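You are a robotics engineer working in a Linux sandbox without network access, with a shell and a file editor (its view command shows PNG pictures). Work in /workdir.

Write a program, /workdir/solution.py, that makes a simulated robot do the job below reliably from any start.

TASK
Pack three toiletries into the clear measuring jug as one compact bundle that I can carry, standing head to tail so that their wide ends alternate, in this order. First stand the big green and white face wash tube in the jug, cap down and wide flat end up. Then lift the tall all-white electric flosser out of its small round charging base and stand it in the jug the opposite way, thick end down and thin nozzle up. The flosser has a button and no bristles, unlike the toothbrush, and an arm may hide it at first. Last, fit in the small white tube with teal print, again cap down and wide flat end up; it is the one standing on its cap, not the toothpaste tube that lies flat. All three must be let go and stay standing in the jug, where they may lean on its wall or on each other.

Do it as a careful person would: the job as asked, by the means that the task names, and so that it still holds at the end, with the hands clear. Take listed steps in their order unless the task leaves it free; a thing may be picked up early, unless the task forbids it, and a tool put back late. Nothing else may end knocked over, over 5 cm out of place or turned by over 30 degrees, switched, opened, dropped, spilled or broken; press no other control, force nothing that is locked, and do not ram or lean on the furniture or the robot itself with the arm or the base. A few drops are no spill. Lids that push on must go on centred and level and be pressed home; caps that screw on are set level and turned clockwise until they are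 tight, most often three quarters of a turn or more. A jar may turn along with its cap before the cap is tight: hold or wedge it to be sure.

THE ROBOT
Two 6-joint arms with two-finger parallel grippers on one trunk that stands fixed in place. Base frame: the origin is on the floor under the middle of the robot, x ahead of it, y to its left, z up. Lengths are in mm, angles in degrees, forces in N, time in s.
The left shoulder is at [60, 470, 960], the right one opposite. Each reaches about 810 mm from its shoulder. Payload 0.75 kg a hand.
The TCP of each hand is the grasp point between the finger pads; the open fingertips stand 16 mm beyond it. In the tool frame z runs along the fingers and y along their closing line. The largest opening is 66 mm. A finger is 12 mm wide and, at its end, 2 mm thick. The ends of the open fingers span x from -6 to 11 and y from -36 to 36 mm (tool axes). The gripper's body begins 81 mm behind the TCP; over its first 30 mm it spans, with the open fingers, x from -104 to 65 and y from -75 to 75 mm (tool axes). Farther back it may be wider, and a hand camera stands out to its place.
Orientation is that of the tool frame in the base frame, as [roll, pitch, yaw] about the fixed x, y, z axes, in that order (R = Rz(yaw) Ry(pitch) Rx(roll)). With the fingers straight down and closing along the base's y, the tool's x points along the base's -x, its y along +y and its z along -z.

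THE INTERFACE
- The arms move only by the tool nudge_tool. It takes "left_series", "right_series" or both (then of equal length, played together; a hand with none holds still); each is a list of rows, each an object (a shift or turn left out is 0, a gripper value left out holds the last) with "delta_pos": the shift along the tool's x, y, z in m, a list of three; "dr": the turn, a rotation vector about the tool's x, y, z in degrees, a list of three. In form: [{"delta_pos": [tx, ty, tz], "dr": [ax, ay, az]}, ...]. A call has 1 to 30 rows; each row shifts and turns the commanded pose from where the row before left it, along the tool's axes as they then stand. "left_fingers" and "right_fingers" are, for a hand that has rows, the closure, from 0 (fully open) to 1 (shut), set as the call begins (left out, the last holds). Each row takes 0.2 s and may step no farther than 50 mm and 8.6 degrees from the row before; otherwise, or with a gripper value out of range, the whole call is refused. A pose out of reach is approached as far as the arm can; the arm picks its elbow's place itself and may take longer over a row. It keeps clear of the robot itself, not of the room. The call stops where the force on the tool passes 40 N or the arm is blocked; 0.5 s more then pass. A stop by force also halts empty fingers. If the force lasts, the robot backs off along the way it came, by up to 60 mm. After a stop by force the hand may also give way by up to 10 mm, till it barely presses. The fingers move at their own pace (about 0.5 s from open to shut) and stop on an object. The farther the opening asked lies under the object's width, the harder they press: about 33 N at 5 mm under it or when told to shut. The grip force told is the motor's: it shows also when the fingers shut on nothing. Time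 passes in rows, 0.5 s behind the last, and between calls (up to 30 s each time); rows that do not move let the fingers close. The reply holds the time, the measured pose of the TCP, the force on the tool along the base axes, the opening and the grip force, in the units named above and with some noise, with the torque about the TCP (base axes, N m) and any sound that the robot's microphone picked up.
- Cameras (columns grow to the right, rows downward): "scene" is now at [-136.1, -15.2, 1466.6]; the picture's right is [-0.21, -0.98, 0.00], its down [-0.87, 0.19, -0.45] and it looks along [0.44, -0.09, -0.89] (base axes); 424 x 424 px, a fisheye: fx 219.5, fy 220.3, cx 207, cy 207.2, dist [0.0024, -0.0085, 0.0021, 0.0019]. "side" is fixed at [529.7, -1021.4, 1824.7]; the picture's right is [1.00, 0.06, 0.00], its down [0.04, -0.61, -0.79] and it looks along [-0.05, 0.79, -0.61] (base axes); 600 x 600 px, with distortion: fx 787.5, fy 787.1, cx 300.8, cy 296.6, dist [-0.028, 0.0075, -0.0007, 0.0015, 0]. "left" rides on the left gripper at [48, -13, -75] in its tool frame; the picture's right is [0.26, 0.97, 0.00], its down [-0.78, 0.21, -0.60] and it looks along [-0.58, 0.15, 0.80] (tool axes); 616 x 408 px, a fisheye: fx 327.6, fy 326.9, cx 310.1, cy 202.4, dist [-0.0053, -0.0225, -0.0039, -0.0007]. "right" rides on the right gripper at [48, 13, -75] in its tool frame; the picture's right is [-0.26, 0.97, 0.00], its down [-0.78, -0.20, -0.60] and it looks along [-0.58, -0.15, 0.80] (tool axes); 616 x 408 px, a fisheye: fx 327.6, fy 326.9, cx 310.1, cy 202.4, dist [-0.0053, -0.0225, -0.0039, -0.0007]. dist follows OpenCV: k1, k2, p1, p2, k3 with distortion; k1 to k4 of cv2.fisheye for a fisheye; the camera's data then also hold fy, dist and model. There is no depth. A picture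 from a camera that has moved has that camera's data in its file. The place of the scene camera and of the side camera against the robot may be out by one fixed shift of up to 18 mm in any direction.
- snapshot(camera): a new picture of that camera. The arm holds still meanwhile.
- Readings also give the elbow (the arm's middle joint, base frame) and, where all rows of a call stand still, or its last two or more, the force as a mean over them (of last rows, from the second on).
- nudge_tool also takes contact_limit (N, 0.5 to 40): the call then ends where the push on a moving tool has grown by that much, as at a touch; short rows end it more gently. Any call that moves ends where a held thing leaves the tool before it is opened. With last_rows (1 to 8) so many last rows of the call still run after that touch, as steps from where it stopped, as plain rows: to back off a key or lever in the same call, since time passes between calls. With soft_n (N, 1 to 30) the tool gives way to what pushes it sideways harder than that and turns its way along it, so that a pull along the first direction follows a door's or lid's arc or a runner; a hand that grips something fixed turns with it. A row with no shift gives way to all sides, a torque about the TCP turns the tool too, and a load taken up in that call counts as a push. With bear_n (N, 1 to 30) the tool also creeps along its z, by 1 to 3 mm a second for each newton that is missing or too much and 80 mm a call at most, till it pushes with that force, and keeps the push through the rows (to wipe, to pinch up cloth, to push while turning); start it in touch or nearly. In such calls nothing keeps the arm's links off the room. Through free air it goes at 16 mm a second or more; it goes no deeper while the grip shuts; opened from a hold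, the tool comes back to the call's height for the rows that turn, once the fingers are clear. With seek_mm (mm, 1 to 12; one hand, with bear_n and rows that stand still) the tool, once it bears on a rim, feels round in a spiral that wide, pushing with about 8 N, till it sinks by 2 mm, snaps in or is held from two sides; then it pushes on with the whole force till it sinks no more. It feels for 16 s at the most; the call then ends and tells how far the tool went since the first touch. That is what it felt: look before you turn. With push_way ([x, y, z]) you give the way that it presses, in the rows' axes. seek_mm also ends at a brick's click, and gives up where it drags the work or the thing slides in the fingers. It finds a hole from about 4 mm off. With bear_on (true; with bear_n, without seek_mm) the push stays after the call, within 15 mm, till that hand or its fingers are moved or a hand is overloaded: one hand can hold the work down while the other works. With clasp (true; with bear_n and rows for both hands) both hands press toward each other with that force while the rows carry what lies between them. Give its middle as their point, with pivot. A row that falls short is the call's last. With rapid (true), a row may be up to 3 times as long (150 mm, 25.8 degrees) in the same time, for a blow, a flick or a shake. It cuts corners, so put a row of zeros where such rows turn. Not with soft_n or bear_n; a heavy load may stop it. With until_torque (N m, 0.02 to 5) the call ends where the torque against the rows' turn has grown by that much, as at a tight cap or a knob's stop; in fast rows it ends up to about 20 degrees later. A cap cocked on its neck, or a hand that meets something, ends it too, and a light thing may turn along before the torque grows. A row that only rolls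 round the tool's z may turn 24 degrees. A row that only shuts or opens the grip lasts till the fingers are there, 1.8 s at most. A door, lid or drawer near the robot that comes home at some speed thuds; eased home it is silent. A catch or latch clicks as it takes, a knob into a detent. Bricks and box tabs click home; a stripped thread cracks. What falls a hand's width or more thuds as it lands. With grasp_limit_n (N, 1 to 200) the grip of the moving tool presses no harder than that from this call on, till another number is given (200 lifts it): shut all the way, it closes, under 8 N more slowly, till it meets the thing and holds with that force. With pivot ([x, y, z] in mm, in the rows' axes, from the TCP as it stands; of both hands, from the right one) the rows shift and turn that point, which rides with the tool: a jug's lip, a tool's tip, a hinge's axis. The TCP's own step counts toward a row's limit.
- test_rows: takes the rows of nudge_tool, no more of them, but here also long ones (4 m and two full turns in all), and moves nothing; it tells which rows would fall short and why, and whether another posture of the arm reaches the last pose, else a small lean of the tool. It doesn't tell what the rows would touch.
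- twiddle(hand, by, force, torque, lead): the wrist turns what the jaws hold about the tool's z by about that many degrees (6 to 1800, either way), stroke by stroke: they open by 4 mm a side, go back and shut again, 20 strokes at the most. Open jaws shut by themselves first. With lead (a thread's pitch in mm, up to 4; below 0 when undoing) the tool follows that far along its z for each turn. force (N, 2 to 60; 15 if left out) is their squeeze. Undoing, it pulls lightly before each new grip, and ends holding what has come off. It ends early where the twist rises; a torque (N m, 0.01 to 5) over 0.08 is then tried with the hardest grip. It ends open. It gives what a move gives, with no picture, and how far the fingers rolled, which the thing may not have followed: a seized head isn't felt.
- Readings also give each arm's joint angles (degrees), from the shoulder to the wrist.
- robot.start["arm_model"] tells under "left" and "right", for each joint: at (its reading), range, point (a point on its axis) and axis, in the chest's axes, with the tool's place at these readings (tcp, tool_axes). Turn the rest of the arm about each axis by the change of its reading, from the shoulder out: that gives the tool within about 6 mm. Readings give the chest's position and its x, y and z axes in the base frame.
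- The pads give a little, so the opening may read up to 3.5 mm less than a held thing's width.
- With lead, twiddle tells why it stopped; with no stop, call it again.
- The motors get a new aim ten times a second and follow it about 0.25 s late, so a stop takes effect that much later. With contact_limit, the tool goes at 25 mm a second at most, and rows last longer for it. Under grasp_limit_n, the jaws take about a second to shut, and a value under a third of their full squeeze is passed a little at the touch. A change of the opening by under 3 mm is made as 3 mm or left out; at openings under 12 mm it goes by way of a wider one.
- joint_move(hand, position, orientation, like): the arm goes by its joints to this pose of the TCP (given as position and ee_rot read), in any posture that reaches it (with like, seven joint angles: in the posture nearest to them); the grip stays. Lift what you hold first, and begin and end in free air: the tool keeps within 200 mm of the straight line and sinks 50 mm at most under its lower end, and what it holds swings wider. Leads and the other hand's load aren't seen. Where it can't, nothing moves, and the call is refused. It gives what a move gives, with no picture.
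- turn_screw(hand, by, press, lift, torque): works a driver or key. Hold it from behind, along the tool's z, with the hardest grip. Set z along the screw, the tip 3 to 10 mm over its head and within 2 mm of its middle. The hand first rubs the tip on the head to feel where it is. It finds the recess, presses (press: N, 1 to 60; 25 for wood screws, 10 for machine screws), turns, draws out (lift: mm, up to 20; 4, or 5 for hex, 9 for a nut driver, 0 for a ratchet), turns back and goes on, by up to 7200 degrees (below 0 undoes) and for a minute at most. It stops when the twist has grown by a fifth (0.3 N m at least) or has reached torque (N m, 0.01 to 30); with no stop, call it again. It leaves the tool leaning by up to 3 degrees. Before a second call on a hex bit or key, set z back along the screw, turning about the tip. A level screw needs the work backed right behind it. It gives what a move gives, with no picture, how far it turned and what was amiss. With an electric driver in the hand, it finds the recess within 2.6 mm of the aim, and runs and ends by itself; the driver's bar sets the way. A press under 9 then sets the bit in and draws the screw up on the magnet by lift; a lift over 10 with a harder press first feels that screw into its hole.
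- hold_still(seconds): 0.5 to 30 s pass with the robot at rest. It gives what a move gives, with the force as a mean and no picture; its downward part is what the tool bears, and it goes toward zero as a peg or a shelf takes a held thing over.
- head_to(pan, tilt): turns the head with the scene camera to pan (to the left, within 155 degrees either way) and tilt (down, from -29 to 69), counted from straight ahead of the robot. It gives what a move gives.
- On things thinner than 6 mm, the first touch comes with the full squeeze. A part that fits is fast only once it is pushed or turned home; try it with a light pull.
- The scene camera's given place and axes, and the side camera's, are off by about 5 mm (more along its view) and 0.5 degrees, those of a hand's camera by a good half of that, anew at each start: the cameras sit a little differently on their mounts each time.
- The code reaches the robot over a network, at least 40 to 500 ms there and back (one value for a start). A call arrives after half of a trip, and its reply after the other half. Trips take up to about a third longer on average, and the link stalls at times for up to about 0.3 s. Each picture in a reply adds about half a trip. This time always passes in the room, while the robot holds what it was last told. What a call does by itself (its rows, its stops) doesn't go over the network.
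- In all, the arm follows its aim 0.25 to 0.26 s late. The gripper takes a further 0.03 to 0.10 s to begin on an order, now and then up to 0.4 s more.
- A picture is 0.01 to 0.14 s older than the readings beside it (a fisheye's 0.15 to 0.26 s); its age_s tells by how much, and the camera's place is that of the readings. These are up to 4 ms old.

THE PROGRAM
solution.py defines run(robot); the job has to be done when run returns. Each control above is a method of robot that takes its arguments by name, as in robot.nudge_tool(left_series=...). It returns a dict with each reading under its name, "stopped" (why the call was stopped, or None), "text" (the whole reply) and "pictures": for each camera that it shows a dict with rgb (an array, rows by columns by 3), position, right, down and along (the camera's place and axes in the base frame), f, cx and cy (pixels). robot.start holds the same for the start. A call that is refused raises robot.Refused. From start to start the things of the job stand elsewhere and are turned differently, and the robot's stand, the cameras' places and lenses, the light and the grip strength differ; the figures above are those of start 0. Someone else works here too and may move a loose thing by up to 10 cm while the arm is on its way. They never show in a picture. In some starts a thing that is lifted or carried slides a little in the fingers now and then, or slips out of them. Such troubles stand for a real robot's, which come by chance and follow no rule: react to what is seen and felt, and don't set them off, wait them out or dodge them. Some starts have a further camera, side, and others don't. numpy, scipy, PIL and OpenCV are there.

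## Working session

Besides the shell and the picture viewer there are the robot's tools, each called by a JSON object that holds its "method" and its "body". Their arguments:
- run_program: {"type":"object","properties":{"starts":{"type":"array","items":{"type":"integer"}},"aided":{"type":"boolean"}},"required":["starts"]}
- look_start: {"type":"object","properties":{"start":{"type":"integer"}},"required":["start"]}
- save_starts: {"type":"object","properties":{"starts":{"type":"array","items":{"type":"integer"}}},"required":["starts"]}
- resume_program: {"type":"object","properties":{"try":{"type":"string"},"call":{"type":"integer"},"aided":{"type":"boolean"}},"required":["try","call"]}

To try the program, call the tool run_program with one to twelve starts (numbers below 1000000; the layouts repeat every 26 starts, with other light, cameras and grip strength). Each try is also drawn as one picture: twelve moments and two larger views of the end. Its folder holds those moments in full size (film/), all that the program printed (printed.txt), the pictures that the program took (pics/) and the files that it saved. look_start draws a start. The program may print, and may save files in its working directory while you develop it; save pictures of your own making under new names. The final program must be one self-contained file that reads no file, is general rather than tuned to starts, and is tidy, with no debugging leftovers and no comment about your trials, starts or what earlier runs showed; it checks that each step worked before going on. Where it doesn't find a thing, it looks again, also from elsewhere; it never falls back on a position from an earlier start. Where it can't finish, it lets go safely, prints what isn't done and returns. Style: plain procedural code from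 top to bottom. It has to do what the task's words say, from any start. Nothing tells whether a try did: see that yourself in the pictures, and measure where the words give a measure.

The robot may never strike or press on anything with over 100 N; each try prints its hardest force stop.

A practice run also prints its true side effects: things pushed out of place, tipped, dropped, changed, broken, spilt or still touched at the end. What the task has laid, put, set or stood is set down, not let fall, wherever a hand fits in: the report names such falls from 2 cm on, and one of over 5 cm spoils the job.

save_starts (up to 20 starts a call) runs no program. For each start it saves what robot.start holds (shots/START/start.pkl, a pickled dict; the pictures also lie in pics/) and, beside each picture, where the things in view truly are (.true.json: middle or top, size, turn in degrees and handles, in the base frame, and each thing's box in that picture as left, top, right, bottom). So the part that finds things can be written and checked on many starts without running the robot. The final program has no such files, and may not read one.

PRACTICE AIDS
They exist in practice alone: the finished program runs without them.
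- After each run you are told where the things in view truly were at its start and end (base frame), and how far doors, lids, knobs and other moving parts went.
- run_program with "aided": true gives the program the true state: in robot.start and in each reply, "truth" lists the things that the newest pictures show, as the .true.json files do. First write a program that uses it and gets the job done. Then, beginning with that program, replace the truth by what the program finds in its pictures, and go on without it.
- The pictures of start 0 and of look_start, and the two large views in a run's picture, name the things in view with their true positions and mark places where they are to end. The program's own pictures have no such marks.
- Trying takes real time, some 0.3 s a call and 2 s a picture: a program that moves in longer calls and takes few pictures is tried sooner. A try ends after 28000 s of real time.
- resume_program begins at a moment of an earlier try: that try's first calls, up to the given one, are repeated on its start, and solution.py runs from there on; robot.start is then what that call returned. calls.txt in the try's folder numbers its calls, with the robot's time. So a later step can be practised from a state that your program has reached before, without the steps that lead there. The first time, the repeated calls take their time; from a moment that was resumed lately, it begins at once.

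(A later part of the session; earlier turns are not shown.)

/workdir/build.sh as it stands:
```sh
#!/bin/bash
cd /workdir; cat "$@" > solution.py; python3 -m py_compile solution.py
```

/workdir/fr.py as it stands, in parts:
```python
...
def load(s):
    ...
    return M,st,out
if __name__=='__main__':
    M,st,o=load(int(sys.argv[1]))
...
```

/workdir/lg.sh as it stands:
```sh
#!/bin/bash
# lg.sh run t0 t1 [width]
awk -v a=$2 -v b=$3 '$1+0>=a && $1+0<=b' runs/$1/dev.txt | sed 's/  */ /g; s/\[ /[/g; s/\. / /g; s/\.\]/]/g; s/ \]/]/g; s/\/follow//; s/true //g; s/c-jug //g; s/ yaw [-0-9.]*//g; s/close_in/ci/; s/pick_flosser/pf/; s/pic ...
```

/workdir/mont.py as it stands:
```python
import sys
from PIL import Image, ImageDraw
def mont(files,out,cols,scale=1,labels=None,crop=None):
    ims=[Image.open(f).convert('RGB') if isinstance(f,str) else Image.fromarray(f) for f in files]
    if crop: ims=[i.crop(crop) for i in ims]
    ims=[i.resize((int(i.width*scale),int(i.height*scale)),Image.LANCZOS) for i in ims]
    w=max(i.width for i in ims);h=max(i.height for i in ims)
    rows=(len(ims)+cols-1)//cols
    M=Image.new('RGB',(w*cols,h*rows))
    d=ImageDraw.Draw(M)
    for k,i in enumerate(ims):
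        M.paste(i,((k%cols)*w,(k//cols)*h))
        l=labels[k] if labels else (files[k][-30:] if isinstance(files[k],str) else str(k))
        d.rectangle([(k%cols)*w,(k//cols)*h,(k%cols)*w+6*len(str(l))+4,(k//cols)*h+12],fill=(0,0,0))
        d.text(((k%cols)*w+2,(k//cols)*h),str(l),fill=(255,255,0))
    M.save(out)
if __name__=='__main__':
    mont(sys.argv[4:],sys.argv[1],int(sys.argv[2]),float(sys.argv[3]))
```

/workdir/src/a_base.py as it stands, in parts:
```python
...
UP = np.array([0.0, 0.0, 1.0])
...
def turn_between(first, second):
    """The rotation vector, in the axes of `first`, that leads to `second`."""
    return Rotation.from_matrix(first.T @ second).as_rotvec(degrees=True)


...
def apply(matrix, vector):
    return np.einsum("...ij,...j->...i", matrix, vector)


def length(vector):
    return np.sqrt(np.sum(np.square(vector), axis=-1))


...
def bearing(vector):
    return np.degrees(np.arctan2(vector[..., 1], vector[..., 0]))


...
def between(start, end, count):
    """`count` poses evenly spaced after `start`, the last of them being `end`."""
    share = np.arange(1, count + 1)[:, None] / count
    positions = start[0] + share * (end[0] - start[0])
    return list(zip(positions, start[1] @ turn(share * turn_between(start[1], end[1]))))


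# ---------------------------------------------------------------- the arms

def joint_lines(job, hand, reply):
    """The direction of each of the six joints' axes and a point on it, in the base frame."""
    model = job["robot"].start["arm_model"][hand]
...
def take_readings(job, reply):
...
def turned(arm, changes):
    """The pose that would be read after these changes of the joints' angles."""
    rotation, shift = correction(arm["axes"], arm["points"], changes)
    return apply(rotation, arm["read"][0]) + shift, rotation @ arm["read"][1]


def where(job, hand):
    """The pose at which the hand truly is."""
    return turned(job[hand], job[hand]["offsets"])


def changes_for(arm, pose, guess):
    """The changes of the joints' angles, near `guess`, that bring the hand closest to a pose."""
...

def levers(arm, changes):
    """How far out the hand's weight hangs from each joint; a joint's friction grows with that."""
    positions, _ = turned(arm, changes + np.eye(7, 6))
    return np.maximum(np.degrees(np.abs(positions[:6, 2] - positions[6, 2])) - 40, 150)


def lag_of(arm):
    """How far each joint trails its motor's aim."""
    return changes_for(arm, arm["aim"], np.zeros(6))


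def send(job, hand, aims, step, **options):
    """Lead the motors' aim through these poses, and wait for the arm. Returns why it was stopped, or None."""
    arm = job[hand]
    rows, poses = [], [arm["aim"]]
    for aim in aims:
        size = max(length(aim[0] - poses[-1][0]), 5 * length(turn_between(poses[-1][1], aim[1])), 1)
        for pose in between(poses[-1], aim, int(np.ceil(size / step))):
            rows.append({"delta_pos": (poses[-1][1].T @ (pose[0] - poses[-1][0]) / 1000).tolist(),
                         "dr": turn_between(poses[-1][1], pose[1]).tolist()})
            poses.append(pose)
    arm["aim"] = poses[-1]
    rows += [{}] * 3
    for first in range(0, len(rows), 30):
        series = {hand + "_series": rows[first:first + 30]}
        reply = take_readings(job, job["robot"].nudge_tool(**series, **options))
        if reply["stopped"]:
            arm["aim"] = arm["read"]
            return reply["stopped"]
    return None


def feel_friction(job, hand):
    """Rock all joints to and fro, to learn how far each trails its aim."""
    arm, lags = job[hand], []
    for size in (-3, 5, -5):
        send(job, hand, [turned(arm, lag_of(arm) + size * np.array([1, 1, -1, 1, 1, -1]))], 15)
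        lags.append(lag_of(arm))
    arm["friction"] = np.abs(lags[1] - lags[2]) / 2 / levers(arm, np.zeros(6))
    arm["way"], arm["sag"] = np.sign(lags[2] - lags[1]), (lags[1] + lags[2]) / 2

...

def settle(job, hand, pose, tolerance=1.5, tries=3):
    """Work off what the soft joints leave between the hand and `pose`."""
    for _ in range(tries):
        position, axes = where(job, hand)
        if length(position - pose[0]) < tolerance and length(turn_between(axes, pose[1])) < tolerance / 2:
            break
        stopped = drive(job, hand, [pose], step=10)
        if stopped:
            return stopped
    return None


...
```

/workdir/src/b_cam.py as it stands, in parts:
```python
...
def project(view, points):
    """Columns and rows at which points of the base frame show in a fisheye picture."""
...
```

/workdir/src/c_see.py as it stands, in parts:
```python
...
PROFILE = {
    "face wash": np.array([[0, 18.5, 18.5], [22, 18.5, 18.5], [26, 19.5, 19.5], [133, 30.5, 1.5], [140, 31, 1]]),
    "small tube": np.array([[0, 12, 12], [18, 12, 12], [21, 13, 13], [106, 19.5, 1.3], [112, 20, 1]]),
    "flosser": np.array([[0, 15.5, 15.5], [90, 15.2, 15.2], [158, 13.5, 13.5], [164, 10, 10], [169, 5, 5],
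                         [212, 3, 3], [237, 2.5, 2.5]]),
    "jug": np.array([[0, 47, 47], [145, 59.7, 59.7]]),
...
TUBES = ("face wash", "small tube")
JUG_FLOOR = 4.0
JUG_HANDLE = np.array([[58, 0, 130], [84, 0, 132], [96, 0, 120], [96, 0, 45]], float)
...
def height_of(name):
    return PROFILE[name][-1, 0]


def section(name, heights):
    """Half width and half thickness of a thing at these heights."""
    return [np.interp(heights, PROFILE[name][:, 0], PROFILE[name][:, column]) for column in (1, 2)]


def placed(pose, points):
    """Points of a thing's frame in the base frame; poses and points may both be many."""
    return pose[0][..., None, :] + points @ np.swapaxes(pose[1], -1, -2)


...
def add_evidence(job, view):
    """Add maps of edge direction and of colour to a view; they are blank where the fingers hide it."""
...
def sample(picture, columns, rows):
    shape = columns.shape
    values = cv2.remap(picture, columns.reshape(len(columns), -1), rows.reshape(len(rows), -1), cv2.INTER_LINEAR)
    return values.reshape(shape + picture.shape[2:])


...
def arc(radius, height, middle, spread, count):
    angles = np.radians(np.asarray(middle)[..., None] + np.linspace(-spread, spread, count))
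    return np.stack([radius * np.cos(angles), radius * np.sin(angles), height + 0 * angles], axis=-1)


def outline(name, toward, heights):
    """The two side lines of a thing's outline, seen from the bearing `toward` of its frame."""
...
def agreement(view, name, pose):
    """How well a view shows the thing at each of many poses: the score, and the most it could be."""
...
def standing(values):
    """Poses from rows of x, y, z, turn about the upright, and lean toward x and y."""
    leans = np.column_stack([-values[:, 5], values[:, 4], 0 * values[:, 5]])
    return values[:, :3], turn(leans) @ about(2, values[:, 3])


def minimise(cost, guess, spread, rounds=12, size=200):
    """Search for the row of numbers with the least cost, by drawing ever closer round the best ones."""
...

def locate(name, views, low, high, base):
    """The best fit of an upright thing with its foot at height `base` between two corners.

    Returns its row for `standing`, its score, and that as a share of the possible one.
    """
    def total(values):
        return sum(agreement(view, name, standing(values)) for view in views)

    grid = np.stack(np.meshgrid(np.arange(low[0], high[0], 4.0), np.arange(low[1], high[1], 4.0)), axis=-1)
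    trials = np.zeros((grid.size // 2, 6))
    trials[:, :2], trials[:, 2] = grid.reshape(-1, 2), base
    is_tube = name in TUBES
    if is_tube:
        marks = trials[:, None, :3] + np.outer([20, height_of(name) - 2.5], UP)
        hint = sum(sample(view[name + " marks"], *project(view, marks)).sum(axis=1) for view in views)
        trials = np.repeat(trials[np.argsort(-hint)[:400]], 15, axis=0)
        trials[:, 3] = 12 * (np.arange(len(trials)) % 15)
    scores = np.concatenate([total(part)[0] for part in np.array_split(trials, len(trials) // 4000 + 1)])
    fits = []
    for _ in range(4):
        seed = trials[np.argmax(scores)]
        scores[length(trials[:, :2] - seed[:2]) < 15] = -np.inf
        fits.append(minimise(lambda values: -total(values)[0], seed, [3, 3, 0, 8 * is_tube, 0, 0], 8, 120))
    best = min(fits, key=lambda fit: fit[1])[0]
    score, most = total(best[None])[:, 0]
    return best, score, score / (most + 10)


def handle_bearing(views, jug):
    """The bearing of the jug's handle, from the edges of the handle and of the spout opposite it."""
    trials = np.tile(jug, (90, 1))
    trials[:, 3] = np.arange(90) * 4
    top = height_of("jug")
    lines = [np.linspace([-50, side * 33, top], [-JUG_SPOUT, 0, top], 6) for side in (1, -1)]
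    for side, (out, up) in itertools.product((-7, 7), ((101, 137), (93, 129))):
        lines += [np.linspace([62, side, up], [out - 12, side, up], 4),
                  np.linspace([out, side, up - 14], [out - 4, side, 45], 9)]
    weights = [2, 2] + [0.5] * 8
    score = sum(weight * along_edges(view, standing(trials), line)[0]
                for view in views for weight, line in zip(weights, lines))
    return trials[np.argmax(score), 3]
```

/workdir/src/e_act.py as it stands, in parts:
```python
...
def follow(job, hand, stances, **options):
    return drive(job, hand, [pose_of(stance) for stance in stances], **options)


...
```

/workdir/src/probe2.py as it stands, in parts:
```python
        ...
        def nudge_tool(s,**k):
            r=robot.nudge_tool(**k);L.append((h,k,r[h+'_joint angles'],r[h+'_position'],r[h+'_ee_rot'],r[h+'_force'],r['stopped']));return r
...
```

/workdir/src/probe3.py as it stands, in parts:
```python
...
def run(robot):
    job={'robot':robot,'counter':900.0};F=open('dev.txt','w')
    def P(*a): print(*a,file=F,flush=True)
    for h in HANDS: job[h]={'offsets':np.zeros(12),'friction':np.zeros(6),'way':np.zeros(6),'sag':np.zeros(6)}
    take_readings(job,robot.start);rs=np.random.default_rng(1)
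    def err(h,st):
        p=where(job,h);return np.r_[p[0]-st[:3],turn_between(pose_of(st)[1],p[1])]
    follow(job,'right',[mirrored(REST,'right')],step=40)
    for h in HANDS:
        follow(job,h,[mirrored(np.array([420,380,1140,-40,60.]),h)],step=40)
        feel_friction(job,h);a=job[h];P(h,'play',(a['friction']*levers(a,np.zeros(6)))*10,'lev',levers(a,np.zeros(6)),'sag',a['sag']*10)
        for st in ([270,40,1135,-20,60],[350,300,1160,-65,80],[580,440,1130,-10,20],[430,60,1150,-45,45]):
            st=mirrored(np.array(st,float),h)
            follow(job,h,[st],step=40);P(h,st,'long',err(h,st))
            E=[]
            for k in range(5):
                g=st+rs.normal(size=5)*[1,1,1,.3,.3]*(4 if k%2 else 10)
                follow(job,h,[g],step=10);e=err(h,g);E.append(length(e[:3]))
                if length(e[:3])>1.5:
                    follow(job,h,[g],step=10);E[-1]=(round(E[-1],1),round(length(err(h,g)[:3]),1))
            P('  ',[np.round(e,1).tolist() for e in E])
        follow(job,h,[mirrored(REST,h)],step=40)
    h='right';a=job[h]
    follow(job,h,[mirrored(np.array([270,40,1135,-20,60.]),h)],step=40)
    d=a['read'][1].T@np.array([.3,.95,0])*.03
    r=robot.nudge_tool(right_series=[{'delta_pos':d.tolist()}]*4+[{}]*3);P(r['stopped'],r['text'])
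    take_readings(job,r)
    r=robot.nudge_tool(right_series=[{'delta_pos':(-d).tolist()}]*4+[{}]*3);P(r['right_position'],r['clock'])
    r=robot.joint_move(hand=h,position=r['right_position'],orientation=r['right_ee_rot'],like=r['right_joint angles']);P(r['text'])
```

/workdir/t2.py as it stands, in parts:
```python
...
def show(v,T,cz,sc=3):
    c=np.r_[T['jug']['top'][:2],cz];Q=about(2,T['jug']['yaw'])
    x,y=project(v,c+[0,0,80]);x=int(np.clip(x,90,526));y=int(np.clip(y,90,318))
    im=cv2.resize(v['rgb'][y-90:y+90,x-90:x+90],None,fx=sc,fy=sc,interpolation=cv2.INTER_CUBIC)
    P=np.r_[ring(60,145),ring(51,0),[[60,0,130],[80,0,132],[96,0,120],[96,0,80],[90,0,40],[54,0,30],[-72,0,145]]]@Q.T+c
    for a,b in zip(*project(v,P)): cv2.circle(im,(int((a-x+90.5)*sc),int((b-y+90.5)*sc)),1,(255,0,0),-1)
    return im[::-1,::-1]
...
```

```bash
cd /workdir && python3 - <<'E'
import pickle,numpy as np
exec(open('src/a_base.py').read())
np.set_printoptions(precision=2,suppress=True,linewidth=200)
L=pickle.load(open('runs/013_start3/log.pkl','rb'))
for i in range(0,len(L),7):
    g=L[i:i+7];h,st,_,_,_,_,ax,pt,rd=g[0]
    body=rd[0]-90*rd[1][:,2]
    lev=[np.cross(body-pt[j],UP)@ax[j] for j in (1,2,4)];elb=np.cross(pt[2]-pt[1],UP)@ax[1];wr=np.cross(pt[4]-pt[2],UP)@ax[2]
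    print(h,st,'lev',np.round(lev),'elbow',round(elb),'fore',round(wr))
    for j in (0,1,2,4): print('   j',j,np.array([x[4][j] for x in g]))
E
```

```text
left [ 420.  380. 1140.  -40.   60.] lev [-320. -340.  -46.] elbow 19 fore -293
   j 0 [-0.44 -0.23 -0.6  -0.1  -0.22 -0.    0.37]
   j 1 [-1.57  0.43 -1.6   0.11 -1.81  0.37 -1.2 ]
   j 2 [-1.04 -0.84 -0.99  0.02 -0.57 -0.28 -1.33]
   j 4 [ 0.54  0.37  0.11 -0.26 -0.34 -0.02  0.24]
left [ 270.   40. 1135.  -20.   60.] lev [-436. -321.  -34.] elbow -116 fore -289
   j 0 [-0.03 -0.02 -0.05  0.38 -0.27  0.23 -0.08]
   j 1 [-2.2  -0.3  -2.36 -0.04 -2.27  0.3  -1.42]
   j 2 [-0.97  0.19 -0.28 -0.02 -0.44 -0.74 -2.43]
   j 4 [ 0.15 -0.3  -0.32 -0.24 -0.26  0.27  0.71]
left [ 300.  330. 1120.  -35.   70.] lev [-233. -329.  -39.] elbow 96 fore -290
   j 0 [-0.16  0.44 -0.01  0.14  0.19  0.24 -0.3 ]
   j 1 [-0.84  0.03 -1.03  0.39 -1.15  0.12 -0.84]
   j 2 [-0.97  0.34 -1.11  0.03 -0.83  0.33 -1.01]
   j 4 [-0.09 -0.39  0.23 -0.32 -0.02 -0.54  0.03]
left [ 580.  440. 1130.  -10.   20.] lev [-432. -397.  -63.] elbow -35 fore -296
   j 0 [ 0.06  0.03 -0.02  0.16 -0.26  0.03 -0.24]
   j 1 [-1.68  0.49 -1.83  0.01 -1.89 -0.08 -1.82]
   j 2 [-1.55 -0.85 -1.08 -0.2  -1.17  0.28 -1.19]
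   j 4 [ 0.21  0.15 -0.12 -0.    0.29 -0.27  0.15]
left [ 430.   60. 1150.  -45.   45.] lev [-482. -370.  -77.] elbow -112 fore -293
   j 0 [-0.15  0.4   0.11  0.19 -0.3   0.16  0.17]
   j 1 [-2.42  0.24 -1.53 -0.23 -2.09  0.31 -1.71]
   j 2 [-0.39 -0.37 -1.92  0.34 -0.84 -0.8  -2.18]
   j 4 [-0.46 -0.19  0.31 -0.38  0.02  0.26  0.83]
right [ 420. -380. 1140.   40.   60.] lev [-319. -339.  -47.] elbow 20 fore -293
   j 0 [-0.19  0.26  0.07  0.07 -0.08  0.22 -0.71]
   j 1 [-1.37 -0.33 -1.32  0.22 -1.24  0.06 -1.29]
   j 2 [-0.85  0.06 -0.81 -0.15 -0.61  0.08 -0.58]
   j 4 [ 0.25 -0.28  0.   -0.12 -0.09 -0.31  0.1 ]
right [ 270.  -40. 1135.   20.   60.] lev [-433. -321.  -35.] elbow -112 fore -289
   j 0 [-0.15  0.07 -0.45 -0.01 -0.23  0.14 -0.25]
   j 1 [-1.35 -0.02 -1.73 -0.11 -2.04 -0.2  -1.93]
   j 2 [-1.69 -0.44 -0.88 -0.04 -0.31  0.17 -0.6 ]
   j 4 [ 0.53 -0.03 -0.32 -0.18 -0.27 -0.27 -0.09]
right [ 300. -330. 1120.   35.   70.] lev [-235. -330.  -40.] elbow 94 fore -290
   j 0 [0.29 0.25 0.35 0.25 0.04 0.45 0.33]
   j 1 [-1.17 -0.15 -0.75 -0.13 -0.94  0.06 -0.98]
   j 2 [-0.48  0.12 -0.8   0.21 -0.81 -0.01 -0.95]
   j 4 [ 0.07 -0.17 -0.04 -0.51  0.14 -0.39  0.51]
right [ 580. -440. 1130.   10.   20.] lev [-432. -397.  -63.] elbow -35 fore -296
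   j 0 [ 0.16  0.2  -0.04 -0.04 -0.27 -0.03 -0.41]
   j 1 [-1.55 -0.11 -1.8  -0.2  -1.84  0.07 -1.51]
   j 2 [-1.05  0.16 -0.33 -0.14 -0.67 -0.19 -0.84]
   j 4 [-0.37 -0.57 -0.48  0.08 -0.18 -0.26 -0.08]
right [ 430.  -60. 1150.   45.   45.] lev [-481. -370.  -77.] elbow -110 fore -293
   j 0 [-0.14 -0.04 -0.49  0.21 -0.1  -0.11  0.21]
   j 1 [-1.93 -0.16 -2.07 -0.09 -2.49 -0.57 -2.73]
   j 2 [-1.11 -0.12 -0.65 -0.5   0.16  0.91  0.54]
   j 4 [ 0.1  -0.42 -0.37  0.05 -0.73 -1.06 -0.73]
```

```bash
cd /workdir && python3 - <<'E'
s=open('src/a_base.py').read()
i=s.index('def levers');j=s.index('def settle')
new='''def levers(arm, changes):
    """How far out the hand's weight hangs from each joint; a joint's friction grows with that."""
    positions, _ = turned(arm, changes + np.eye(7, 6))
    return np.maximum(np.degrees(np.abs(positions[:6, 2] - positions[6, 2])) - 50, 150)


def send(job, hand, aims, step, **options):
    """Lead the motors' aim through these poses, and wait for the arm. Returns why it was stopped, or None."""
    arm = job[hand]
    rows, poses = [], [arm["aim"]]
    for pose in in_steps(arm["aim"], aims, step):
        rows.append({"delta_pos": (poses[-1][1].T @ (pose[0] - poses[-1][0]) / 1000).tolist(),
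                     "dr": turn_between(poses[-1][1], pose[1]).tolist()})
        poses.append(pose)
    arm["aim"] = poses[-1]
    rows += [{}] * 3
    for first in range(0, len(rows), 30):
        series = {hand + "_series": rows[first:first + 30]}
        reply = take_readings(job, job["robot"].nudge_tool(**series, **options))
        if reply["stopped"] or "as far as the arm can" in reply["text"]:
            arm["aim"] = arm["read"]
            if "on the row's line" in reply["text"]:
                arm["aim"] = min(in_steps(poses[0], poses, 1), key=lambda pose: length(pose[0] - arm["read"][0]))
            return reply["stopped"] or "out of reach"
    return None


def drive(job, hand, poses, step=30.0, **options):
    """Move the hand through true poses. Returns why the move was stopped, or None.

    Each joint is aimed ahead by as much as it has been seen to trail when it turns that way.
    """
    arm = job[hand]
    wanted, angles, aims = arm["offsets"][:6], np.zeros(6), []
    for pose in in_steps(where(job, hand), poses, step):
        wanted = changes_for(arm, pose, wanted)
        change = wanted - arm["offsets"][:6] - angles
        change[np.abs(change) < 0.08] = 0
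        arm["rising"] = np.where(change == 0, arm["rising"], change > 0)
        lead = arm["trail"][arm["rising"], range(6)] * levers(arm, angles)
        if not aims:
            aims.append(turned(arm, lead))
        angles = angles + change
        aims.append(turned(arm, angles + lead))
    stopped = send(job, hand, aims, min(1.4 * step, 42), **options)
    if not stopped:
        trail = changes_for(arm, arm["aim"], np.zeros(6)) / levers(arm, np.zeros(6))
        known = arm["trail"][arm["rising"], range(6)]
        arm["trail"][arm["rising"], range(6)] += 0.65 * np.clip(trail - known, -0.004, 0.004)
    return stopped


'''
s=s[:i]+new+s[j:]
s=s.replace('''

# ---------------------------------------------------------------- the arms
''','''

def in_steps(start, goals, step):
    """Poses that lead from `start` through the goals in steps of at most `step` mm and `step` / 5 degrees."""
    poses = [start]
    for goal in goals:
        size = max(length(goal[0] - poses[-1][0]), 5 * length(turn_between(poses[-1][1], goal[1])), 1e-3)
        poses += between(poses[-1], goal, int(np.ceil(size / step)))
    return poses[1:]


# ---------------------------------------------------------------- the arms

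# Degrees by which each joint trails its aim for each mm of its lever, as its angle falls and as it rises.
TRAIL = np.array([[-0.0008, -0.0040, -0.0024, -0.0012, -0.0014, -0.0012], [0.0008, 0, 0, 0.0012, 0.0006, 0.0012]])

''')
open('src/a_base.py','w').write(s)
s=open('src/probe3.py').read()
s=s.replace("'friction':np.zeros(6),'way':np.zeros(6),'sag':np.zeros(6)","'trail':TRAIL.copy(),'rising':np.zeros(6,int)")
s=s[:s.index("    h='right';a=job[h]")]
s=s.replace("        feel_friction(job,h);a=job[h];P(h,'play',(a['friction']*levers(a,np.zeros(6)))*10,'lev',levers(a,np.zeros(6)),'sag',a['sag']*10)\n","")
s=s.replace("""                follow(job,h,[g],step=10);e=err(h,g);E.append(length(e[:3]))
                if length(e[:3])>1.5:
                    follow(job,h,[g],step=10);E[-1]=(round(E[-1],1),round(length(err(h,g)[:3]),1))
""","""                E.append([])
                for t in range(4):
                    follow(job,h,[g],step=10);E[-1].append(length(err(h,g)[:3]))
                    if E[-1][-1]<1.5: break
""").replace("for e in E])","for e in E],(job[h]['trail'][:,:3]*1000).ravel())")
open('src/probe3.py','w').write(s)
E
grep -h -o "commanded pose.\{0,80\}" runs/010_start3/dev.txt runs/*/printed.txt | sort | uniq -c | head; ./build.sh src/[a-e]_*.py src/probe3.py
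```

```text
      2 commanded pose is now the measured one
      1 commanded pose is now the measured one xes: [[1.0, 0.0, 0.0], [0.0, 1.0, 0.0], [0.0, 0.0, 1.0]
      4 commanded pose now lies on the row's line, as far along as t
      1 commanded pose now lies on the row's line, as far along as th
```

{"method": "run_program", "body": {"starts": [3], "aided": true}}

```text
start 3: the program ran to its end; ended at 206 s after 104 calls; force stops 0; side effects: none; picture: runs/014_start3/film.png
truly, at the start (base frame, mm): face wash tube middle [386.0, 174.0, 970.0], turned 178.0 degrees; jug top [437.0, 22.0, 904.0], turned -170.0 degrees; power flosser middle [778.0, 466.0, 1036.0], turned -78.0 degrees; muscle gel tube middle [312.0, -162.0, 956.0], turned -47.0 degrees; hairbrush middle [444.0, 322.0, 930.0], turned -7.0 degrees; white face cloth middle [479.0, 341.0, 907.0], its own corners [[336.0, 248.0, 905.0], [340.0, 252.0, 910.0], [639.0, 286.0, 908.0], [636.0, 289.0, 903.0]], 50% lying open; measuring jug middle [423.0, 19.0, 972.0], turned -170.0 degrees; box clasp middle [602.0, 98.0, 944.0], turned to -0.0 degrees (shut 0.0, open 80.0); mirror light knob middle [681.0, 342.0, 955.0], turned to 0.0 degrees (shut 0.0, open 90.0); lighted mirror head middle [727.0, 329.0, 1282.0], turned to 29.6 degrees (shut -10.0, open 32.0)
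truly, at the end (base frame, mm): face wash tube middle [386.0, 174.0, 970.0], turned 178.0 degrees; jug top [437.0, 22.0, 904.0], turned -170.0 degrees; power flosser middle [778.0, 466.0, 1036.0], turned -78.0 degrees; muscle gel tube middle [312.0, -162.0, 956.0], turned -47.0 degrees; hairbrush middle [444.0, 322.0, 930.0], turned -7.0 degrees; white face cloth middle [479.0, 341.0, 907.0], its own corners [[336.0, 248.0, 905.0], [340.0, 252.0, 910.0], [639.0, 286.0, 908.0], [636.0, 289.0, 903.0]], 50% lying open
truly, parts that move: box clasp turns from 0 (shut) to 80 (open) degrees: -0 at the start, -0 to -0 on the way, -0 at the end; mirror light knob turns from 0 (shut) to 90 (open) degrees: 0 at the start, 0 to 0 on the way, 0 at the end; lighted mirror head turns from -10 (shut) to 32 (open) degrees: 29.6 at the start, 29.6 to 29.6 on the way, 29.6 at the end; flosser button slides from 0 (shut) to 2 (open) mm: -0 at the start, -0 to -0 on the way, -0 at the end; soap pump slides from 0 (shut) to 12 (open) mm: -0 at the start, -0 to -0 on the way, -0 at the end; jewelry box lid turns from 0 (shut) to 92 (open) degrees: -0 at the start, -0 to -0 on the way, -0 at the end; top vanity drawer slides from 0 (shut) to 380 (open) mm: 0 at the start, 0 to 0 on the way, 0 at the end; corner tap lever turns from 0 (shut) to 24 (open) degrees: -0 at the start, -0 to -0 on the way, -0 at the end
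```

```bash
cd /workdir && cut -c1-300 runs/014_start3/dev.txt
```

```text
left [ 270.   40. 1135.  -20.   60.] long [ 0.1 -1.3 -0.2  0.  -0.5  0.2]
   [[3.9, 1.9, 1.1], [0.7], [3.0, 3.9, 1.7, 0.8], [0.9], [4.0, 1.7, 0.4]] [-2.8 -3.8 -2.4 -0.6  1.2 -0.2]
left [ 350.  300. 1160.  -65.   80.] long [-2.6  0.4  3.3  0.2 -0.9 -0.1]
   [[2.9, 1.4], [3.4, 2.2, 1.6, 0.6], [0.4], [2.3, 0.5], [1.5]] [ 2.5 -3.8 -1.3  3.4  2.   1.4]
left [ 580.  440. 1130.  -10.   20.] long [ 0.8 -4.4 -5.9  0.7  0.7 -0.6]
   [[3.0, 1.3], [1.5, 1.1], [1.8, 2.6, 1.7, 2.2], [1.5, 2.1, 1.7, 2.0], [1.6, 1.7, 0.9]] [-0.1 -3.6 -1.7  3.7  0.9  0.8]
left [ 430.   60. 1150.  -45.   45.] long [-2.7 -1.9  2.9  0.1 -0.7  0.5]
   [[1.4], [2.0, 1.2], [4.6, 1.9, 1.9, 1.8], [2.0, 6.7, 1.4], [1.6, 2.0, 2.8, 1.8]] [-2.2 -3.5 -1.2  0.2  0.9  1.3]
right [ 270.  -40. 1135.   20.   60.] long [ 4.   1.4 -5.   0.8 -0.3 -0.6]
   [[1.1], [6.4, 2.6, 2.0, 0.5], [1.4], [1.1], [4.1, 2.8, 1.3]] [-2.9 -4.5 -0.9  0.1 -0.2  1. ]
right [ 350. -300. 1160.   65.   80.] long [-2.7 -0.3  2.8  0.1 -0.5 -0.1]
   [[1.7, 1.4], [3.5, 0.8], [0.5], [1.7, 0.7], [1.4]] [-2.5 -4.2 -1.6 -1.2  1.4  1.4]
right [ 580. -440. 1130.   10.   20.] long [ 1.7 -1.1 -3.8  0.3  0.4  0.3]
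   [[3.2, 2.8, 5.1, 2.4], [3.2, 1.3], [1.7, 1.0], [0.8], [2.8, 2.4, 1.2]] [-1.  -3.5 -0.4  0.4  0.6  2. ]
right [ 430.  -60. 1150.   45.   45.] long [-1.8  3.4 -6.9 -1.1  1.1  0.2]
   [[5.1, 2.5, 3.8, 3.9], [2.3, 0.6], [0.6], [2.8, 1.4], [1.5]] [-0.7 -4.3  0.8 -0.2 -0.7  2.1]
```

```bash
cd /workdir && cat data.py | head -40; python3 - <<'E'
import pickle,numpy as np
V,job=pickle.load(open('runs/010_start3/log.pkl','rb'))
for i,(v,m) in enumerate(V):
    if i>13: print(i,v['hand'],m['who'],round(m['clock']),{h:g for h,g in m['grip'].items() if g})
for n in ('power flosser','jug','face wash tube'): print(V[-1][1]['truth'][n])
E
./lg.sh 010_start3 250 400 170
```

```text
from solution import *
import pickle,time
from mont import mont
np.set_printoptions(precision=1,suppress=True,linewidth=200)
TN={'face wash':'face wash tube','small tube':'muscle gel tube','flosser':'power flosser','jug':'jug'}
def tr(T,n):
    t=T[TN[n]];return np.r_[t.get('top',t.get('centre'))[:2],t['yaw']]
def old(s):
    V,T,x=pickle.load(open(f'v/ba{s}.pkl','rb'))
    V=[dict(v,place=v['p'],sight=v['R'],hand=v['name']) for v in V if v['name']!='scene']
    return prep(V),T,900+x[-1]
def prep(V):
    job={h:{'unhidden':cv2.erode(np.uint8(np.max([v['rgb'].max(2) for v in V if v['hand']==h],0)>75),np.ones((7,7)))} for h in HANDS}
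    return [add_evidence(job,v) for v in V]
def new(p):
    views,T,sc,arms,cz,extra=pickle.load(open(f'runs/{p}/log.pkl','rb'))
    return prep(views),T,cz
def sets():
    for s in (1,3,6,9,16,22): yield (s,)+old(s)
    yield ('n9',)+new('009_start9')
14 right watch_jug/look 78 {}
15 left pick_tube/look 85 {}
16 right put_in 116 {'left': ('face wash', np.float64(128.7281424644783), np.float64(57.085965746380595))}
17 right put_in 132 {'left': ('face wash', np.float64(128.7281424644783), np.float64(57.085965746380595))}
18 left put_in/look 148 {}
19 right put_in 148 {}
20 right watch_jug/look 160 {}
21 left pick_flosser 168 {}
22 left pick_flosser 170 {}
23 right put_in 210 {'left': ('flosser', np.float64(172.0), np.float64(20.0))}
24 right put_in 225 {'left': ('flosser', np.float64(172.0), np.float64(20.0))}
25 left put_in/look 242 {}
26 right put_in 242 {}
27 left watch_jug/look 253 {}
28 right pick_tube/look 259 {}
29 left put_in 291 {'right': ('small tube', np.float64(110.29565853645835), np.float64(44.70527675012719))}
30 left put_in 304 {'right': ('small tube', np.float64(110.29565853645835), np.float64(44.70527675012719))}
31 right put_in/look 319 {}
32 left put_in 319 {}
{'name': 'power flosser', 'centre': [458.0, 5.0, 1013.0], 'size': [30.0, 30.0, 237.0], 'yaw': 46.0, 'tilt': 31, 'foot_top_z': [901.0, 1124.0]}
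{'name': 'jug', 'top': [436.0, 18.0, 904.0], 'size': [72.0, 72.0], 'yaw': -166.0}
{'name': 'face wash tube', 'centre': [467.0, 23.0, 976.0], 'size': [62.0, 40.0, 140.0], 'yaw': 126.0, 'tilt': 6, 'foot_top_z': [903.0, 1048.0]}
 252.7 watch_jug/look/travel l [300 170 1131 -50 63] err [4.9 -1 -4.1] [0.3 0.7 -0.2] lag [-2 1 4] F [9 -12 9] op 66.0 q [-1 70 1] 
 252.7 watch_jug/look PHOTO 27 l face [27 -1] foot 904.0 tilt 0 flos [12 -24] foot 902.0 tilt 30 jug [438.0, 20.0, 904.0]
 252.7 update LOCATE jug 1 [437.5 23.5 902.3 0] 31 0.40 err [-0.5 3.5] -11
 252.7 update LOCATE jug 19 [437.8 25 902.3 0] 529 0.55 err [-0.2 5] -11
 258.9 pt/look/travel r [212 -195 1002 2 47] err [-6 -30.3 -23.1] [4.4 2.9 0.4] lag [2 9 -1] F [0 -9 -1] op 66.0 q [-48 72 99] 
 258.9 pt/look PHOTO 28 r face [27 -1] foot 904.0 tilt 0 flos [12 -24] foot 902.0 tilt 30 jug [438.0, 20.0, 904.0]
 258.9 pt/update LOCATE small tube 1 [320.4 -156.8 902.3 126.2] 54 0.76 err [8.4 5.2] -7
 264.4 pt/travel r [275 -134 1055 -29 44] err [-8.9 1.4 -0.3] [-0.5 -0.4 -0.5] lag [3 5 1] F [-4 -14 -4] op 66.0 q [-47 95 107] 
 265.8 pt/ci r [290 -143 1045 -30 44] err [-2.8 -2.3 0.8] [0.5 -0.5 -0.1] lag [3 3 0] F [-1 4 5] op 66.0 q [-47 93 107] 
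 267.0 pt/ci r fingers 44 -> 43.9 0.1
 268.4 pt/ci/settle r [293 -143 1045 -30 44] err [0.1 -1.8 0.4] [0.2 -0.3 0.3] lag [3 5 0] F [-3 -3 2] op 43.9 q [-47 93 107] 
 270.2 pt/ci r [323 -157 1015 -30 45] err [2.3 -0 2.3] [-0.2 0.6 0.3] lag [3 4 -0] F [0 5 5] op 43.9 q [-47 85 108] 
 271.7 pt/ci/settle r [323 -158 1014 -30 45] err [2.4 -0.8 1.7] [-0.2 -0.1 0.4] lag [0 5 -2] F [2 0 4] op 43.9 q [-48 85 108] 
 273.1 pt/ci/settle r [320 -157 1012 -30 45] err [-0.1 -0.4 -0.9] [0.2 -0.2 -0.1] lag [0 5 -1] F [-0 -4 2] op 43.9 q [-48 85 108] 
 274.3 pt/ci r fingers 0 -> 7.5 20.9
 276.1 pt r [318 -159 1035 -30 44] err [-2 -2.4 -13] [1.5 -0.5 -1.6] lag [0 4 13] F [2 0 -9] op 7.5 q [-48 90 104] mine [-119 -184.4] 922 1 | smal [-126 -184] foot 923.0 
 284.3 pi/travel r [442 -31 1194 102 31] err [-10.3 4.3 12.7] [-1.5 0.7 -1.1] lag [1 5 4] F [-20 -11 -12] op 7.5 q [50 88 -57] mine [1.4 -43.1] 1084 14 | smal [3 -45] foo
 286.1 pi/settle r [457 -31 1162 101 30] err [4.6 4.1 -11.6] [-1 0.1 1.4] lag [-2 1 17] F [23 16 12] op 7.1 q [51 83 -63] mine [16.6 -42.6] 1052 14 | smal [14 -42] foot 1
 287.8 pi/settle r [455 -35 1167 100 31] err [2.9 0 -6] [0.2 0.4 0.4] lag [-5 1 23] F [26 16 10] op 7.5 q [50 82 -64] mine [15.1 -47] 1058 14 | smal [14 -46] foot 1054.0 
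 289.2 pi/settle r [453 -35 1171 101 30] err [1.2 0.2 -2] [-0.1 -0.1 -0] lag [-7 1 25] F [17 13 5] op 7.5 q [51 82 -64] mine [13.2 -46.4] 1062 14 | smal [12 -46] foot 105
 290.6 pi/settle r [453 -35 1172 101 30] err [0.5 -0 -1.3] [-0 0 -0.1] lag [-7 1 26] F [-0 1 -8] op 7.1 q [51 82 -64] mine [12.5 -46.7] 1063 14 | smal [12 -46] foot 1059.
 290.6 pi PHOTO 29 l face [29 0] foot 904.0 tilt 2 flos [14 -22] foot 901.0 tilt 30 smal [12 -46] foot 1059.0 tilt 20 jug [438.0, 20.0, 904.0]
 290.6 pi/update LOCATE jug 1 [438.1 23.2 902.3 0] 29 0.38 err [0.1 3.2] -12
 290.6 pi/update LOCATE jug 20 [437.9 24.9 902.3 0] 557 0.54 err [-0.1 4.9] -12
 292.8 STOP  2 (right hand): CONTACT
 292.8 pi r [453 -34 1169 101 30] err [3.1 -9.3 29] [-0.2 -4.6 -0.1] lag [0 0 0] F [14 8 8] op 7.1 q [51 82 -64] mine [12.6 -46.2] 1060 14 | smal [12 -46] foot 1056.0 til
 293.9 STOP  1 (right hand): CONTACT
 293.9 pi r [454 -34 1168 100 31] err [6.5 -19.2 61.8] [0.1 -9 -0.1] lag [0 0 0] F [11 7 7] op 7.1 q [50 82 -64] mine [13.6 -46.4] 1059 14 | smal [13 -46] foot 1055.0 til
 296.6 STOP  6 (right hand): CONTACT
 296.6 pi r [448 -23 1132 100 37] err [3.6 -17.7 60.5] [0.3 -7.6 0.1] lag [0 0 0] F [-17 -10 -11] op 7.1 q [44 80 -64] mine [9.2 -40.5] 1021 8 | smal [9 -40] foot 1019.0 
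 299.0 STOP  5 (right hand): CONTACT
 299.0 pi r [448 -17 1106 100 41] err [6 -21.9 69.3] [0.1 -7.8 0.1] lag [0 0 0] F [-15 -11 -9] op 7.1 q [40 80 -64] mine [9.9 -38.9] 994 3 | smal [9 -39] foot 993.0 tilt 
 301.9 pi/settle r [446 -0 1046 100 49] err [3.8 -5 8.8] [0.7 -0.3 0.1] lag [-1 3 -11] F [2 -2 5] op 7.1 q [32 76 -64] mine [8.9 -29] 933 4 | smal [8 -29] foot 934.0 tilt
 303.5 pi/settle r [443 5 1035 100 49] err [0.6 0.2 -1.5] [-0 0.1 0.2] lag [-1 2 -10] F [-10 -10 -2] op 7.1 q [32 76 -64] mine [5.8 -24.1] 923 4 | smal [4 -24] foot 924.0
 303.5 pi PHOTO 30 l face [34 10] foot 901.0 tilt 12 flos [22 2] foot 900.0 tilt 28 smal [4 -24] foot 924.0 tilt 2 jug [438.0, 20.0, 904.0]
 304.9 pi r fingers 18 -> 17.3 0.1
 307.3 pi r [449 -27 1058 101 50] err [-0.5 6.7 -24.2] [-1.7 1.2 0.9] lag [-1 -4 16] F [6 5 -4] op 18.4 q [33 83 -63] 
 312.4 pi/travel r [448 -59 1140 101 49] err [-6.4 0.8 7.2] [0.1 0.1 -0.6] lag [2 2 -6] F [-22 -14 -12] op 18.4 q [33 94 -58] 
 313.6 pi r fingers 66 -> 65.6 0.1
 318.7 pi/look/travel r [431 -93 1123 90 69] err [-0 -0.9 3.9] [0.3 -0.5 0.2] lag [0 2 -6] F [-18 -16 -16] op 65.6 q [13 101 -46] 
 318.7 pi/look PHOTO 31 r face [31 5] foot 903.0 tilt 6 flos [22 -13] foot 901.0 tilt 31 smal [-1 -30] foot 904.0 tilt 2 jug [436.0, 18.0, 904.0]
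 318.7 pi PHOTO 32 l face [31 5] foot 903.0 tilt 6 flos [22 -13] foot 901.0 tilt 31 smal [-1 -30] foot 904.0 tilt 2 jug [436.0, 18.0, 904.0]
 324.2 travel l [287 448 1173 0 66] err [7.2 -2.2 -7] [0.5 1 -0.5] lag [-3 1 8] F [2 -3 -8] op 66.0 q [-3 89 6] 
 329.3 travel r [282 -444 1189 0 63] err [1.8 6.1 8.9] [-1.6 -1.6 0.3] lag [-0 1 0] F [4 4 -0] op 65.6 q [-6 90 7] 
 329.3 END real 305
```

```bash
cd /workdir && cat > show.py <<'E'
import pickle,sys,numpy as np,cv2
exec(open('src/a_base.py').read());exec(open('src/b_cam.py').read());exec(open('src/c_see.py').read())
def draw(v,things,im=None,col=(255,0,0)):
    im=v['rgb'].copy() if im is None else im
    for n,p in things.items():
        P=(p[0][None],p[1][None]);toward=bearing(apply(np.swapaxes(P[1],-1,-2),v['place']-P[0]))
        L=outline(n,toward,np.linspace(0,height_of(n),20))+[arc(PROFILE[n][0,1],0,0,180,20)]
        if n=='jug': L+=[arc(59.7,145,0,180,30),JUG_HANDLE]
        for l in L:
            x,y=project(v,placed(P,l))
            for a,b in zip(x[0],y[0]): cv2.circle(im,(int(a),int(b)),1,col,-1)
    return im
def grid(ims,cols,out,scale=1):
    while len(ims)%cols: ims.append(ims[0]*0)
    g=np.vstack([np.hstack(ims[i:i+cols]) for i in range(0,len(ims),cols)])
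    cv2.imwrite(out,cv2.resize(g,None,fx=scale,fy=scale,interpolation=cv2.INTER_AREA)[...,::-1])
if __name__=='__main__':
    V,job=pickle.load(open(f'runs/{sys.argv[1]}/log.pkl','rb'));a=sys.argv[2:];d='-d' in a;idx=[int(x) for x in a if x!='-d']
    grid([np.ascontiguousarray((draw(V[i][0],V[min(i+1,len(V)-1)][1]['things']) if d else V[i][0]['rgb'])[::-1,::-1]) for i in idx],2,'v/show.png')
E
python3 show.py 010_start3 23 25 31 32
```

```text
(no output)
```

View /workdir/v/show.png

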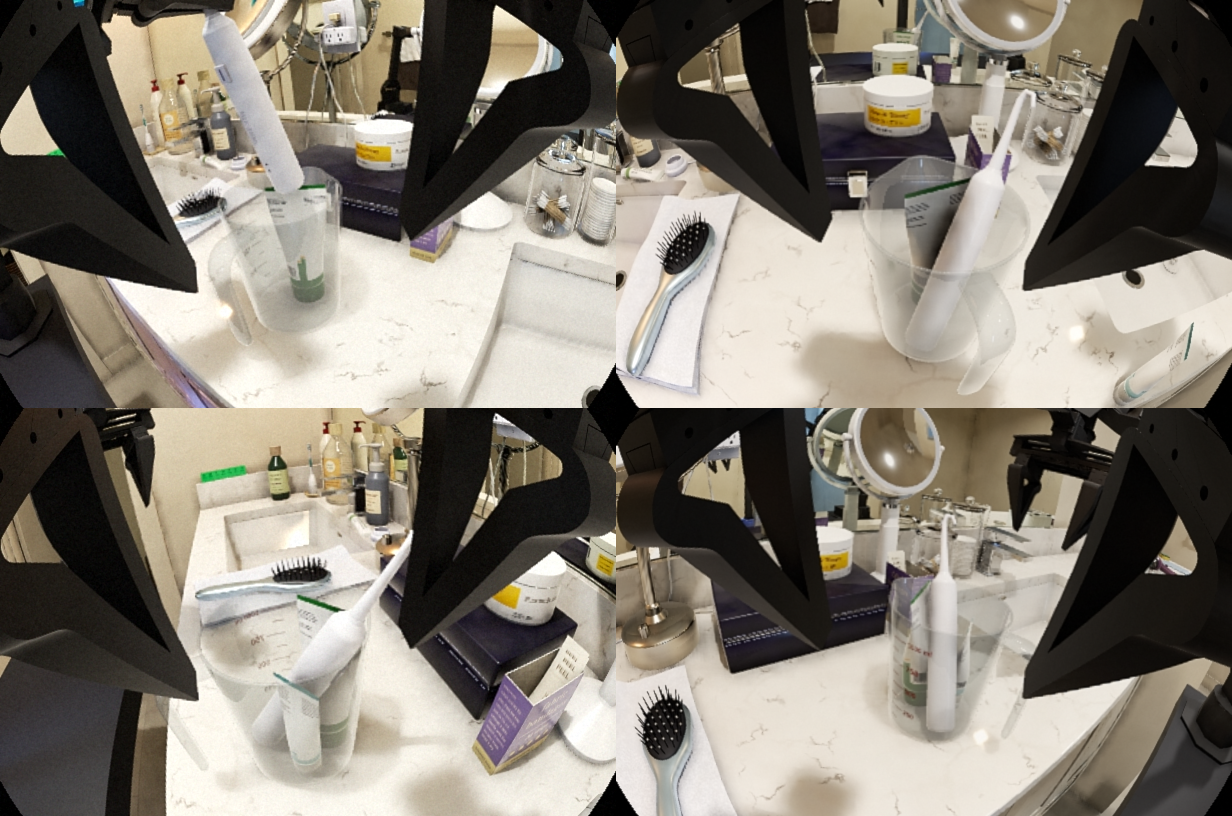

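```bash
cd /workdir && python3 - <<'E'
s=open('src/c_see.py').read()
i=s.index('def locate');j=s.index('def handle_bearing')
new='''def best_fit(cost, trials, spread):
    """The row with the least cost that is found round the best few of many trial rows."""
    costs = np.concatenate([cost(part) for part in np.array_split(trials, len(trials) // 4000 + 1)])
    fits = []
    for _ in range(4):
        seed = trials[np.argmin(costs)]
        costs[length((trials - seed) * [1, 1, 0, 0, 2, 2]) < 15] = np.inf
        fits.append(minimise(cost, seed, spread, 8, 120))
    return min(fits, key=lambda fit: fit[1])[0]


def score_of(views, name, pose):
    return sum(agreement(view, name, pose) for view in views)


def share_seen(views, name, pose):
    """How much of what the views should show of a thing at this pose they do show."""
    score, most = score_of(views, name, (pose[0][None], pose[1][None]))[:, 0]
    return score / (most + 10)


def one_pose(poses):
    return poses[0][0], poses[1][0]


def locate(name, views, low, high, base):
    """The pose that fits best of an upright thing with its foot at height `base` between two corners."""
    grid = np.stack(np.meshgrid(np.arange(low[0], high[0], 4.0), np.arange(low[1], high[1], 4.0)), axis=-1)
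    trials = np.zeros((grid.size // 2, 6))
    trials[:, :2], trials[:, 2] = grid.reshape(-1, 2), base
    if name in TUBES:
        marks = trials[:, None, :3] + np.outer([20, height_of(name) - 2.5], UP)
        hint = sum(sample(view[name + " marks"], *project(view, marks)).sum(axis=1) for view in views)
        trials = np.repeat(trials[np.argsort(-hint)[:400]], 15, axis=0)
        trials[:, 3] = 12 * (np.arange(len(trials)) % 15)
    best = best_fit(lambda rows: -score_of(views, name, standing(rows))[0], trials, [3, 3, 0, 8 * (name in TUBES), 0, 0])
    if name == "jug":
        best[3] = handle_bearing(views, best)
    return one_pose(standing(best[None]))


def locate_in_jug(name, views, jug, expected):
    """The pose that fits best of a thing that stands or leans in the jug, if in doubt near the expected one."""
    radius, top = PROFILE[name][0, 1], min(height_of(name), height_of("jug"))
    rim = np.array([[x, 0, top] for x in (-1, 1)]) * [section(name, top)[0] - section(name, top)[1], 1, 1]
    floor_room, rim_room = section("jug", np.array([0, top]))[0] - [radius, section(name, top)[1]]

    def poses(rows):
        foot, axes = standing(rows)
        return foot + np.outer(JUG_FLOOR + radius * length(axes[:, :2, 2]), UP), axes

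    def cost(rows):
        pose = poses(rows)
        beyond = np.maximum(length(rows[:, :2] - jug[:2]) - floor_room, 0)
        beyond += np.maximum(length(placed(pose, rim)[..., :2] - jug[:2]).max(axis=1) - rim_room, 0)
        shift = length((rows - known) * [1, 1, 0, 0.3, 2, 2])
        return beyond ** 2 / 3 + 4 * np.log1p(shift / 8) - score_of(views, name, pose)[0]

    known = np.r_[expected[0][:2], jug[2], bearing(expected[1][:, 0]), np.degrees(np.arcsin(expected[1][:2, 2]))]
    random = np.random.default_rng(0)
    scatter = np.array([[3, 3, 0, 6, 2, 2], [8, 8, 0, 25, 6, 6], [22, 22, 0, 60, 18, 18]])
    trials = known + random.normal(size=(30000, 6)) * np.repeat(scatter, [500, 4500, 25000], axis=0)
    tops = trials[:, :2] + top * np.sin(np.radians(trials[:, 4:]))
    trials = trials[(length(trials[:, :2] - jug[:2]) < floor_room + 3) & (length(tops - jug[:2]) < rim_room + 3)]
    return one_pose(poses(best_fit(cost, np.r_[known[None], trials], [2, 2, 0, 6 * (name in TUBES), 1.5, 1.5])[None]))


'''
open('src/c_see.py','w').write(s[:i]+new+s[j:])
E
cat > t5.py <<'E'
import pickle,time,sys,numpy as np
for f in 'a_base b_cam c_see d_plan'.split(): exec(open(f'src/{f}.py').read())
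from show import draw,grid
np.set_printoptions(precision=1,suppress=True,linewidth=200)
TN={'face wash':'face wash tube','small tube':'muscle gel tube','flosser':'power flosser','jug':'jug'}
V,job=pickle.load(open('runs/010_start3/log.pkl','rb'))
W=[add_evidence(job,v) for v,m in V];ims=[]
for idx,names in (((18,19),['face wash']),((25,26),['face wash','flosser']),((31,32),['face wash','flosser','small tube'])):
    views=[W[i] for i in idx];m=V[idx[-1]][1];j0=m['things']['jug']
    t=time.time();jug=locate('jug',views,j0[0]-120,j0[0]+120,job['counter']);T=m['truth']
    print(idx,'jug',jug[0]-j0[0],bearing(jug[1][:,0])-bearing(j0[1][:,0]),share_seen(views,'jug',jug),T['jug']['top'],round(time.time()-t,1));th={'jug':jug}
    for n in names:
        t=time.time();p=locate_in_jug(n,views,jug[0],m['things'][n]);c=p[0]+p[1][:,2]*height_of(n)/2;q=T[TN[n]];th[n]=p
        print('  ',n,'c',c-jug[0]*[1,1,0],'tilt',round(np.degrees(np.arccos(p[1][2,2]))),'| true',np.array(q['centre'])-np.array(T['jug']['top'])*[1,1,0],q['tilt'],'share',[round(float(share_seen([v],n,p)),2) for v in views],round(time.time()-t,1))
    if idx[0]==18:
        for n in ('flosser','small tube'):
            p=locate_in_jug(n,views,jug[0],V[32][1]['things'][n]);print('   absent',n,[round(float(share_seen([v],n,p)),2) for v in views])
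    if idx[0]==25:
        n='small tube';p=locate_in_jug(n,views,jug[0],V[32][1]['things'][n]);print('   absent',n,[round(float(share_seen([v],n,p)),2) for v in views])
E
OMP_NUM_THREADS=1 python3 t5.py
```

```text
(18, 19) jug [-0.3  0.8  0. ] 0.0 0.5096334 [437.0, 22.0, 904.0] 0.1
   face wash c [ 20.7  -2.2 976.5] tilt 1 | true [ 22.  -1. 974.] 0 share [0.27, 0.66] 0.2
   absent flosser [0.19, 0.19]
   absent small tube [0.15, 0.18]
(25, 26) jug [ 0.2 -2.7  0. ] 0.0 0.42852652 [438.0, 20.0, 904.0] 0.1
   face wash c [ 25.7  -0.6 976.4] tilt 0 | true [ 27.  -1. 974.] 0 share [0.5, 0.48] 0.2
   flosser c [  12.7  -24.7 1017.6] tilt 29 | true [  12.  -24. 1014.] 30 share [0.6, 0.57] 0.1
   absent small tube [0.36, 0.13]
(31, 32) jug [-1.5 -4.6  0. ] 0.0 0.46554813 [436.0, 18.0, 904.0] 0.1
   face wash c [ 31.5   5.5 977.8] tilt 6 | true [ 31.   5. 976.] 6 share [0.34, 0.46] 0.2
   flosser c [  23.4  -13.1 1016.2] tilt 31 | true [  22.  -13. 1013.] 31 share [0.41, 0.6] 0.1
   small tube c [ -1.5 -29.2 962.9] tilt 3 | true [ -1. -30. 960.] 2 share [0.59, 0.26] 0.2
```

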